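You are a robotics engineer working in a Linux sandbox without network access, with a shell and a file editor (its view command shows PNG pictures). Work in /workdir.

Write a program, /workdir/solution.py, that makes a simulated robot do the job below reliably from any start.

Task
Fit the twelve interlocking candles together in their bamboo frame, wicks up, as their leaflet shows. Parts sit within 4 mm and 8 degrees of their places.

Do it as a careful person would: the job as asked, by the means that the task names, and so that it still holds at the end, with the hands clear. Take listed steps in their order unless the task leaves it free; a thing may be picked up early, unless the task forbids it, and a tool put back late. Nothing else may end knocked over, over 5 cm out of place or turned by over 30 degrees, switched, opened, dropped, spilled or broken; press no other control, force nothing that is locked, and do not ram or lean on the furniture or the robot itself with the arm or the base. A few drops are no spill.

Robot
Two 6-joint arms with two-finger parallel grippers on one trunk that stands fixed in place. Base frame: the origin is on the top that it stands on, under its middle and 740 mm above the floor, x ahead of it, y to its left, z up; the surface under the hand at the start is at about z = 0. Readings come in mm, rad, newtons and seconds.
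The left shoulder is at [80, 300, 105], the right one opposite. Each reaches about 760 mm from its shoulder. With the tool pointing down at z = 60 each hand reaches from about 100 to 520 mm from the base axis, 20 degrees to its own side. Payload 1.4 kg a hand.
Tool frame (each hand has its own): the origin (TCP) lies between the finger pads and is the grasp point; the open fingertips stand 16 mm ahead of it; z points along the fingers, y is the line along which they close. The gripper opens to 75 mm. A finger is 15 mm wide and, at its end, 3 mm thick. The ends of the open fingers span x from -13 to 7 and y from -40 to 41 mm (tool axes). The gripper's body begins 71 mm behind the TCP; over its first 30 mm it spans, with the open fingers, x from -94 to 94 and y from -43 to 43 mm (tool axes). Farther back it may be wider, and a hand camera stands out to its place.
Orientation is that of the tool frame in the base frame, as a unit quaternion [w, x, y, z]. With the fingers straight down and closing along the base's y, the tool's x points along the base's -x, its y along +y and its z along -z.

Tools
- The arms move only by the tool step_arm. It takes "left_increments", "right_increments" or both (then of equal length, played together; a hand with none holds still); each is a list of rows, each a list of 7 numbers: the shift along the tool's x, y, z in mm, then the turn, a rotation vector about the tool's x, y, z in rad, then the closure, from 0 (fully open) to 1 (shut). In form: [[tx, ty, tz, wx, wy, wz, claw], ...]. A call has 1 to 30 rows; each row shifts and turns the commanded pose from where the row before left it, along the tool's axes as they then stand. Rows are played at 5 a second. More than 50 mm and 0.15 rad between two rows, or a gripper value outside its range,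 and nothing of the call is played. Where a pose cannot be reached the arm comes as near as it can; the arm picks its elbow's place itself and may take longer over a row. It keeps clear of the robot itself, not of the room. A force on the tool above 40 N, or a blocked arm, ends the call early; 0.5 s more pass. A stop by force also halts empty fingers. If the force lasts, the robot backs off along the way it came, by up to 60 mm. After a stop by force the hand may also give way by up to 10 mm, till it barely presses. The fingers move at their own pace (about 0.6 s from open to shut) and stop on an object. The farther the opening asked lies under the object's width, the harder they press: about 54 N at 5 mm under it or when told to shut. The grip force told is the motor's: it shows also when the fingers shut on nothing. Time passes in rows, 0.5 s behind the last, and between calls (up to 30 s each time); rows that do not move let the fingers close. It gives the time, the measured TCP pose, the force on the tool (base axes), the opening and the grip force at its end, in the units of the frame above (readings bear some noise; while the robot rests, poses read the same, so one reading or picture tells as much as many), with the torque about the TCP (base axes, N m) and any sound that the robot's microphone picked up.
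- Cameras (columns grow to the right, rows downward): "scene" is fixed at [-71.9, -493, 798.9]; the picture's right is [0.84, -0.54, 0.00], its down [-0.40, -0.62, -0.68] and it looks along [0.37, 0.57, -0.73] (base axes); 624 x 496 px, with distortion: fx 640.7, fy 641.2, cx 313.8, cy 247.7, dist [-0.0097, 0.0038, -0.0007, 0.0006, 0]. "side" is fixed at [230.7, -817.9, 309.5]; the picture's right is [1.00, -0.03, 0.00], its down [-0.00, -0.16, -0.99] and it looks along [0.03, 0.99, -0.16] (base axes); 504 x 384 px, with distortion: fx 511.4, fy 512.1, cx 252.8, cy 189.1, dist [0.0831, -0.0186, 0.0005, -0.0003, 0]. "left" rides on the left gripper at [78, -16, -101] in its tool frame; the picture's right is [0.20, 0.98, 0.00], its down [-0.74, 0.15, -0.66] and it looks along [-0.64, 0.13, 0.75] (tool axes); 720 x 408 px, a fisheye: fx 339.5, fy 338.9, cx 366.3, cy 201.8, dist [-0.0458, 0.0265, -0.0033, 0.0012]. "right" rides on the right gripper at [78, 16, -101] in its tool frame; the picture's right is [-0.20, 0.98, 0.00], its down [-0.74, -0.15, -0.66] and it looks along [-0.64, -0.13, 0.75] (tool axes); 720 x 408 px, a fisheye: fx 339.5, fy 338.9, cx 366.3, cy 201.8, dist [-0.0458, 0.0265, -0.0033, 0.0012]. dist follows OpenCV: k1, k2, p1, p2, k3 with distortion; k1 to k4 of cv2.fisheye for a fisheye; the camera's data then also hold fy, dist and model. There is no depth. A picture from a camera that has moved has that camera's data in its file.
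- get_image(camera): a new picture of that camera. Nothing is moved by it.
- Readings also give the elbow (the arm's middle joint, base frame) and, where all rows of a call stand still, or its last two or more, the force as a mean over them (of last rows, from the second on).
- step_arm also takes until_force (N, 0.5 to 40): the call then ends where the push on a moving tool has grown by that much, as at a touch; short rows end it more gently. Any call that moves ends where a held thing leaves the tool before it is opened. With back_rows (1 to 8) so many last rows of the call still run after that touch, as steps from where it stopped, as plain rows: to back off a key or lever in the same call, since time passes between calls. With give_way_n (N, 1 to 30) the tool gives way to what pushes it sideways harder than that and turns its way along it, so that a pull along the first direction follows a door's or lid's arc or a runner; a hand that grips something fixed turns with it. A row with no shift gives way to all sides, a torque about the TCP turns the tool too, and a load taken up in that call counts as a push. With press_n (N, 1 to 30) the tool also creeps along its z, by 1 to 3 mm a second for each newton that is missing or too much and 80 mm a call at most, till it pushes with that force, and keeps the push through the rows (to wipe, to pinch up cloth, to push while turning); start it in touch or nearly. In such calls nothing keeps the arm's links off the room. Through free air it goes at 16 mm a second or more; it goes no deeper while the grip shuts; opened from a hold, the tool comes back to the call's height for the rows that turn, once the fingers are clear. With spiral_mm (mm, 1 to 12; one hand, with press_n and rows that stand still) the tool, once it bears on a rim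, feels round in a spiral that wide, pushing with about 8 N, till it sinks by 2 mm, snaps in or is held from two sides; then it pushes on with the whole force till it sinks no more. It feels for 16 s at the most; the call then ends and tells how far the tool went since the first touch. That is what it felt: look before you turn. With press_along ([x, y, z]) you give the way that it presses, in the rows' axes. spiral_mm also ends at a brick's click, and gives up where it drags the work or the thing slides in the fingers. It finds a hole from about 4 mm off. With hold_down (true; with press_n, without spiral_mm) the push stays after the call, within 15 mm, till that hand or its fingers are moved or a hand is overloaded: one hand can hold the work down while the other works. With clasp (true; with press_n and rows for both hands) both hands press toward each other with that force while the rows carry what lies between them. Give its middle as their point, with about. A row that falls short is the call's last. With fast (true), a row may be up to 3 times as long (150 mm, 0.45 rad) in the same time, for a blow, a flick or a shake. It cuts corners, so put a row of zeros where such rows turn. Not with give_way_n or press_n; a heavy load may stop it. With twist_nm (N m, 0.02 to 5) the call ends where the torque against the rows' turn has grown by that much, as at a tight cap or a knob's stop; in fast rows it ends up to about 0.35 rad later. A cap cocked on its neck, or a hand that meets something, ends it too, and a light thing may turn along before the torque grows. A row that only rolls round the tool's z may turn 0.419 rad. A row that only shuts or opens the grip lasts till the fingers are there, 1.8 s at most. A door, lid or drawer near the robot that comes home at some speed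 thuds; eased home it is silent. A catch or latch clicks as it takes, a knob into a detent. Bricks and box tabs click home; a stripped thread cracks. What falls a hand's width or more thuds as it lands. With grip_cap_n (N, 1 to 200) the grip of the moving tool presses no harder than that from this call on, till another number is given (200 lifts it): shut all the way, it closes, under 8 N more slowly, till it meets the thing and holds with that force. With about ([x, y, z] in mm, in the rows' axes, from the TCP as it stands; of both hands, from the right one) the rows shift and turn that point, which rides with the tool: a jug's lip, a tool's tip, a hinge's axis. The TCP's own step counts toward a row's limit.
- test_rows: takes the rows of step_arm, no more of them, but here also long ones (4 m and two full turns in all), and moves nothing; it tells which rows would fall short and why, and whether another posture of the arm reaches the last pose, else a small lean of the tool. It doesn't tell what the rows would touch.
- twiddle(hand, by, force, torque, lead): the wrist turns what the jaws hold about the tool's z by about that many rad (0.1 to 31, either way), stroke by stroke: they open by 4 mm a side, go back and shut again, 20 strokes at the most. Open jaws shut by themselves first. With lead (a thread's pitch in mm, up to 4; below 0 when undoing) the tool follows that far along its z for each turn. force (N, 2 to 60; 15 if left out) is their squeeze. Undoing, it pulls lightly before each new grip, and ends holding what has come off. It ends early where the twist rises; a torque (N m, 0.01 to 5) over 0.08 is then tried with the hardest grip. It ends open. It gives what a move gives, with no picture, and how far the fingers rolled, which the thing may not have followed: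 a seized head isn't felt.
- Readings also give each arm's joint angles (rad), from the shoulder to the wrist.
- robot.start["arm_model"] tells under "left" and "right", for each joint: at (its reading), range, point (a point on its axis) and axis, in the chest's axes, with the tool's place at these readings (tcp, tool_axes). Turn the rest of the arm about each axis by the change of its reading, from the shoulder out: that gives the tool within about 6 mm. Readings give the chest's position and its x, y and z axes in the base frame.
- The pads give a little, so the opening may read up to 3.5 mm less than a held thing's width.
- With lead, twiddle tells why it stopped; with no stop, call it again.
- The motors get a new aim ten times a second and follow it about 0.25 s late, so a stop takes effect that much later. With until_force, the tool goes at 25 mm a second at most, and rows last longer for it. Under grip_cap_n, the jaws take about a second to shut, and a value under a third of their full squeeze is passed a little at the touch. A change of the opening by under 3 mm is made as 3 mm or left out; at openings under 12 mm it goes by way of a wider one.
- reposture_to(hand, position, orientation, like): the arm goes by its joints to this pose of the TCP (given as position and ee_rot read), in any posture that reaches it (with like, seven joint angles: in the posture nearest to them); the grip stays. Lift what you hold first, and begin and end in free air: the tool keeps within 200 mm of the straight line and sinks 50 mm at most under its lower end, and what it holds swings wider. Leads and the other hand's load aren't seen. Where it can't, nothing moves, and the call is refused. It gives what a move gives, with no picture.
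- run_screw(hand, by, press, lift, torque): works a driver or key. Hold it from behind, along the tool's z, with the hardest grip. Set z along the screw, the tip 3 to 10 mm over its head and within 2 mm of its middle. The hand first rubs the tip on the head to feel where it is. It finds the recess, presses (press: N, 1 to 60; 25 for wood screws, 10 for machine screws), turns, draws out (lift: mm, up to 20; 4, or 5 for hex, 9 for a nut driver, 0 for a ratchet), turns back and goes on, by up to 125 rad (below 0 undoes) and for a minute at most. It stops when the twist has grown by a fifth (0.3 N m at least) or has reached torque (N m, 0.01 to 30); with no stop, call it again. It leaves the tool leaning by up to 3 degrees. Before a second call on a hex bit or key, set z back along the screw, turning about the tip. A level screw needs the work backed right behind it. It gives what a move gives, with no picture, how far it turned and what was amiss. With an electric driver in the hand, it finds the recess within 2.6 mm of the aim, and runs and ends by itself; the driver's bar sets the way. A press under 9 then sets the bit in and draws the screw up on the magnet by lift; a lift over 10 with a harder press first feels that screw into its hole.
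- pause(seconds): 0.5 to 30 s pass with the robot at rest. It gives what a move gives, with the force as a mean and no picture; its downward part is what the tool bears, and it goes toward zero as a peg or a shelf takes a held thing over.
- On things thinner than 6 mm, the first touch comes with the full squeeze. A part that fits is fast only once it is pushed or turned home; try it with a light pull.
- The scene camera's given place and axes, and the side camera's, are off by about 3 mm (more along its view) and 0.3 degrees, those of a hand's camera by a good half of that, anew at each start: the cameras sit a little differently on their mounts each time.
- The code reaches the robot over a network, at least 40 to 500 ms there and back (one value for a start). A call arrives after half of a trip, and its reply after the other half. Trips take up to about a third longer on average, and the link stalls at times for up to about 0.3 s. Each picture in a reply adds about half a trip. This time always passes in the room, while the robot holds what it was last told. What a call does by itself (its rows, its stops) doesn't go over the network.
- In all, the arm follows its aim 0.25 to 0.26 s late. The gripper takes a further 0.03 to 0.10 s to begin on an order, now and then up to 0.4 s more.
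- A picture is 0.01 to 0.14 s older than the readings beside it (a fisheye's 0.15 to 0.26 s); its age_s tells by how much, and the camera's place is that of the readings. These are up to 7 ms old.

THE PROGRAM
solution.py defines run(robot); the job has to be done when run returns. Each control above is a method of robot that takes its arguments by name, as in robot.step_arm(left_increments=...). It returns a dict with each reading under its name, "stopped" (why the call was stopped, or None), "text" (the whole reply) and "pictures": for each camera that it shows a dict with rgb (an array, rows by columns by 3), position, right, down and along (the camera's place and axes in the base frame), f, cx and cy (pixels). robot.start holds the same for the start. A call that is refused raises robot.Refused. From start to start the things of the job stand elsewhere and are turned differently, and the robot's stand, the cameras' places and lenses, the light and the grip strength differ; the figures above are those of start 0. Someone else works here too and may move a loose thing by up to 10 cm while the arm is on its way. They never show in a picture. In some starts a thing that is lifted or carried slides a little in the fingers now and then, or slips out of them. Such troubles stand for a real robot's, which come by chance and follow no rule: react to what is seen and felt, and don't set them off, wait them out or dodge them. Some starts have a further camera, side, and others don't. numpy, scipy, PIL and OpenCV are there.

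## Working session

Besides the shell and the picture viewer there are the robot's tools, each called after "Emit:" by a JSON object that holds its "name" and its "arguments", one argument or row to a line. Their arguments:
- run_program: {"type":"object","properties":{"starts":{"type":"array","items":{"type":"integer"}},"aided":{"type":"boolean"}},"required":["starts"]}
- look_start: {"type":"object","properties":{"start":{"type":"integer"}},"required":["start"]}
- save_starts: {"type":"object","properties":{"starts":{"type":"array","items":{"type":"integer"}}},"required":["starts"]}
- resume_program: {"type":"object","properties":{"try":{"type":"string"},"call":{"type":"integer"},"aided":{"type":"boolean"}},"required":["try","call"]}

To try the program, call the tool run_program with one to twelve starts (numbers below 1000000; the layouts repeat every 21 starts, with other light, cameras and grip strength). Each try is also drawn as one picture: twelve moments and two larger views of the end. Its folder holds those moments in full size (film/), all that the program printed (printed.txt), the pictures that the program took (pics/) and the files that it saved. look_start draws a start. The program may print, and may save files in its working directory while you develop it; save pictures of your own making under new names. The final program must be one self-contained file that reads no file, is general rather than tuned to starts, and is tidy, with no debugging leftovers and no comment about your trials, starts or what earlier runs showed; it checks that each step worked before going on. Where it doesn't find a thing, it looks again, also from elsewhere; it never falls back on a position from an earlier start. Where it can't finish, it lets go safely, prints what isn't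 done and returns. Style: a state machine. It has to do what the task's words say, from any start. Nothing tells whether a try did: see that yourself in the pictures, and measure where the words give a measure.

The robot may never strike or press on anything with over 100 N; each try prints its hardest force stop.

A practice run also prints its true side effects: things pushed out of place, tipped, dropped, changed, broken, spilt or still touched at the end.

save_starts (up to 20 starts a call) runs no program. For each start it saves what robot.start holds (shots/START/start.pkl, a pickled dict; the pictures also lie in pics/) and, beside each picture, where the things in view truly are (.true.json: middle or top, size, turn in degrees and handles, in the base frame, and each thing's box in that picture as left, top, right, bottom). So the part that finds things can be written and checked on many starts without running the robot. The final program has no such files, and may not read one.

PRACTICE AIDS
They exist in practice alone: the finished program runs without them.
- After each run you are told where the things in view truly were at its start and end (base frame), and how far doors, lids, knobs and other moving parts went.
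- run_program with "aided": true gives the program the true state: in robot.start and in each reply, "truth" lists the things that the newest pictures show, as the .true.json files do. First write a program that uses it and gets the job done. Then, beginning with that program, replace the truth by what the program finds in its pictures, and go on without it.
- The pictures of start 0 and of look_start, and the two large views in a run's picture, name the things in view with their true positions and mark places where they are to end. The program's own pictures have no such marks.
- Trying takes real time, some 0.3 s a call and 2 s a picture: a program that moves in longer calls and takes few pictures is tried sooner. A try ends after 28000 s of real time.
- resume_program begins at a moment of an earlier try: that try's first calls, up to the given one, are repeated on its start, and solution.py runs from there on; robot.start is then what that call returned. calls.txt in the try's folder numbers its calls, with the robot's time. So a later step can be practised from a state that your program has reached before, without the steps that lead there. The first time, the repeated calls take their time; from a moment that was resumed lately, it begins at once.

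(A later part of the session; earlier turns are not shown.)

View /workdir/runs/031_start139/film.png

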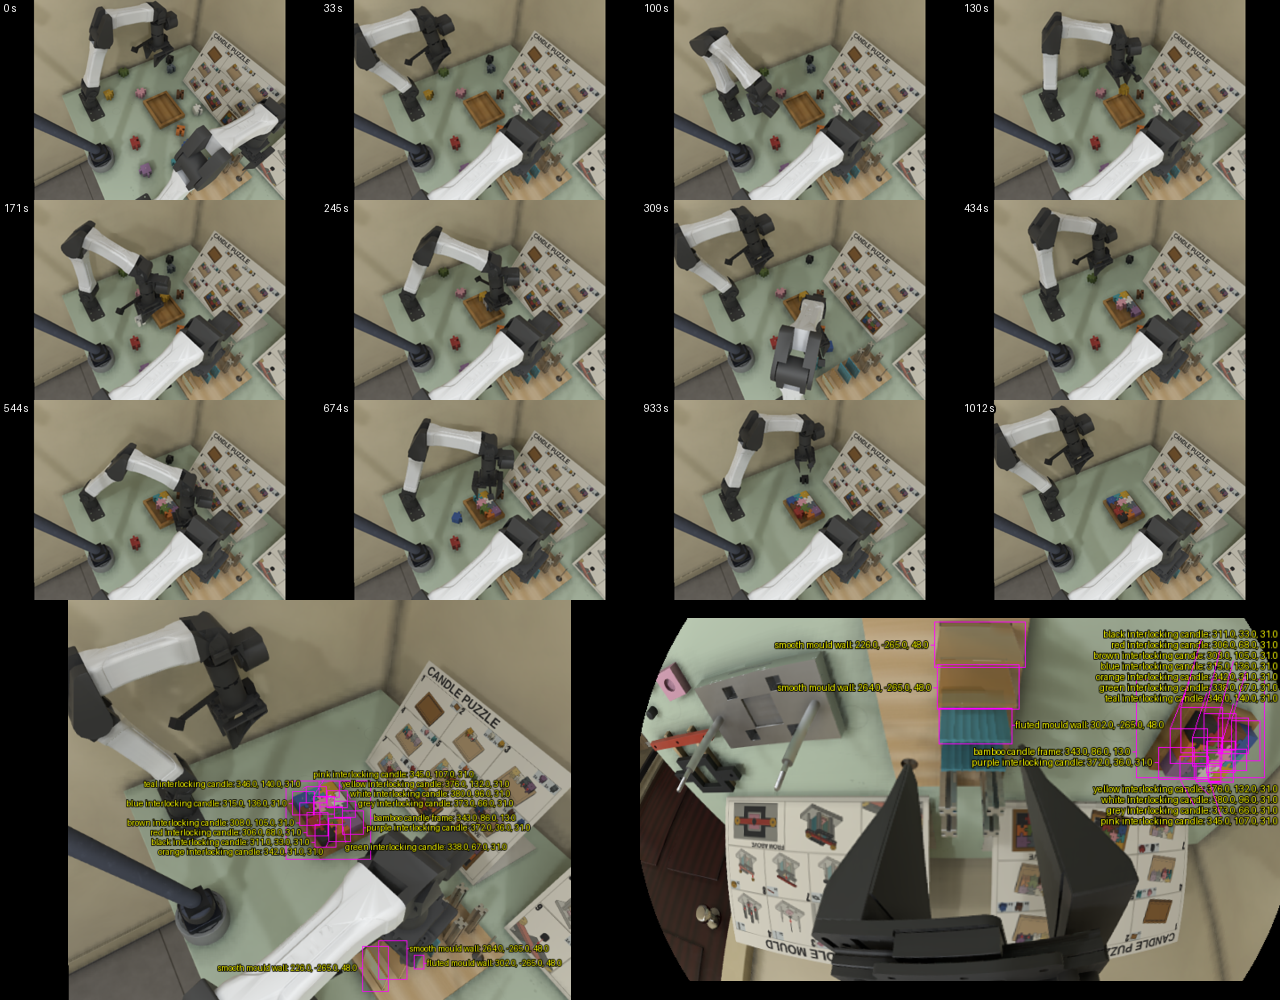

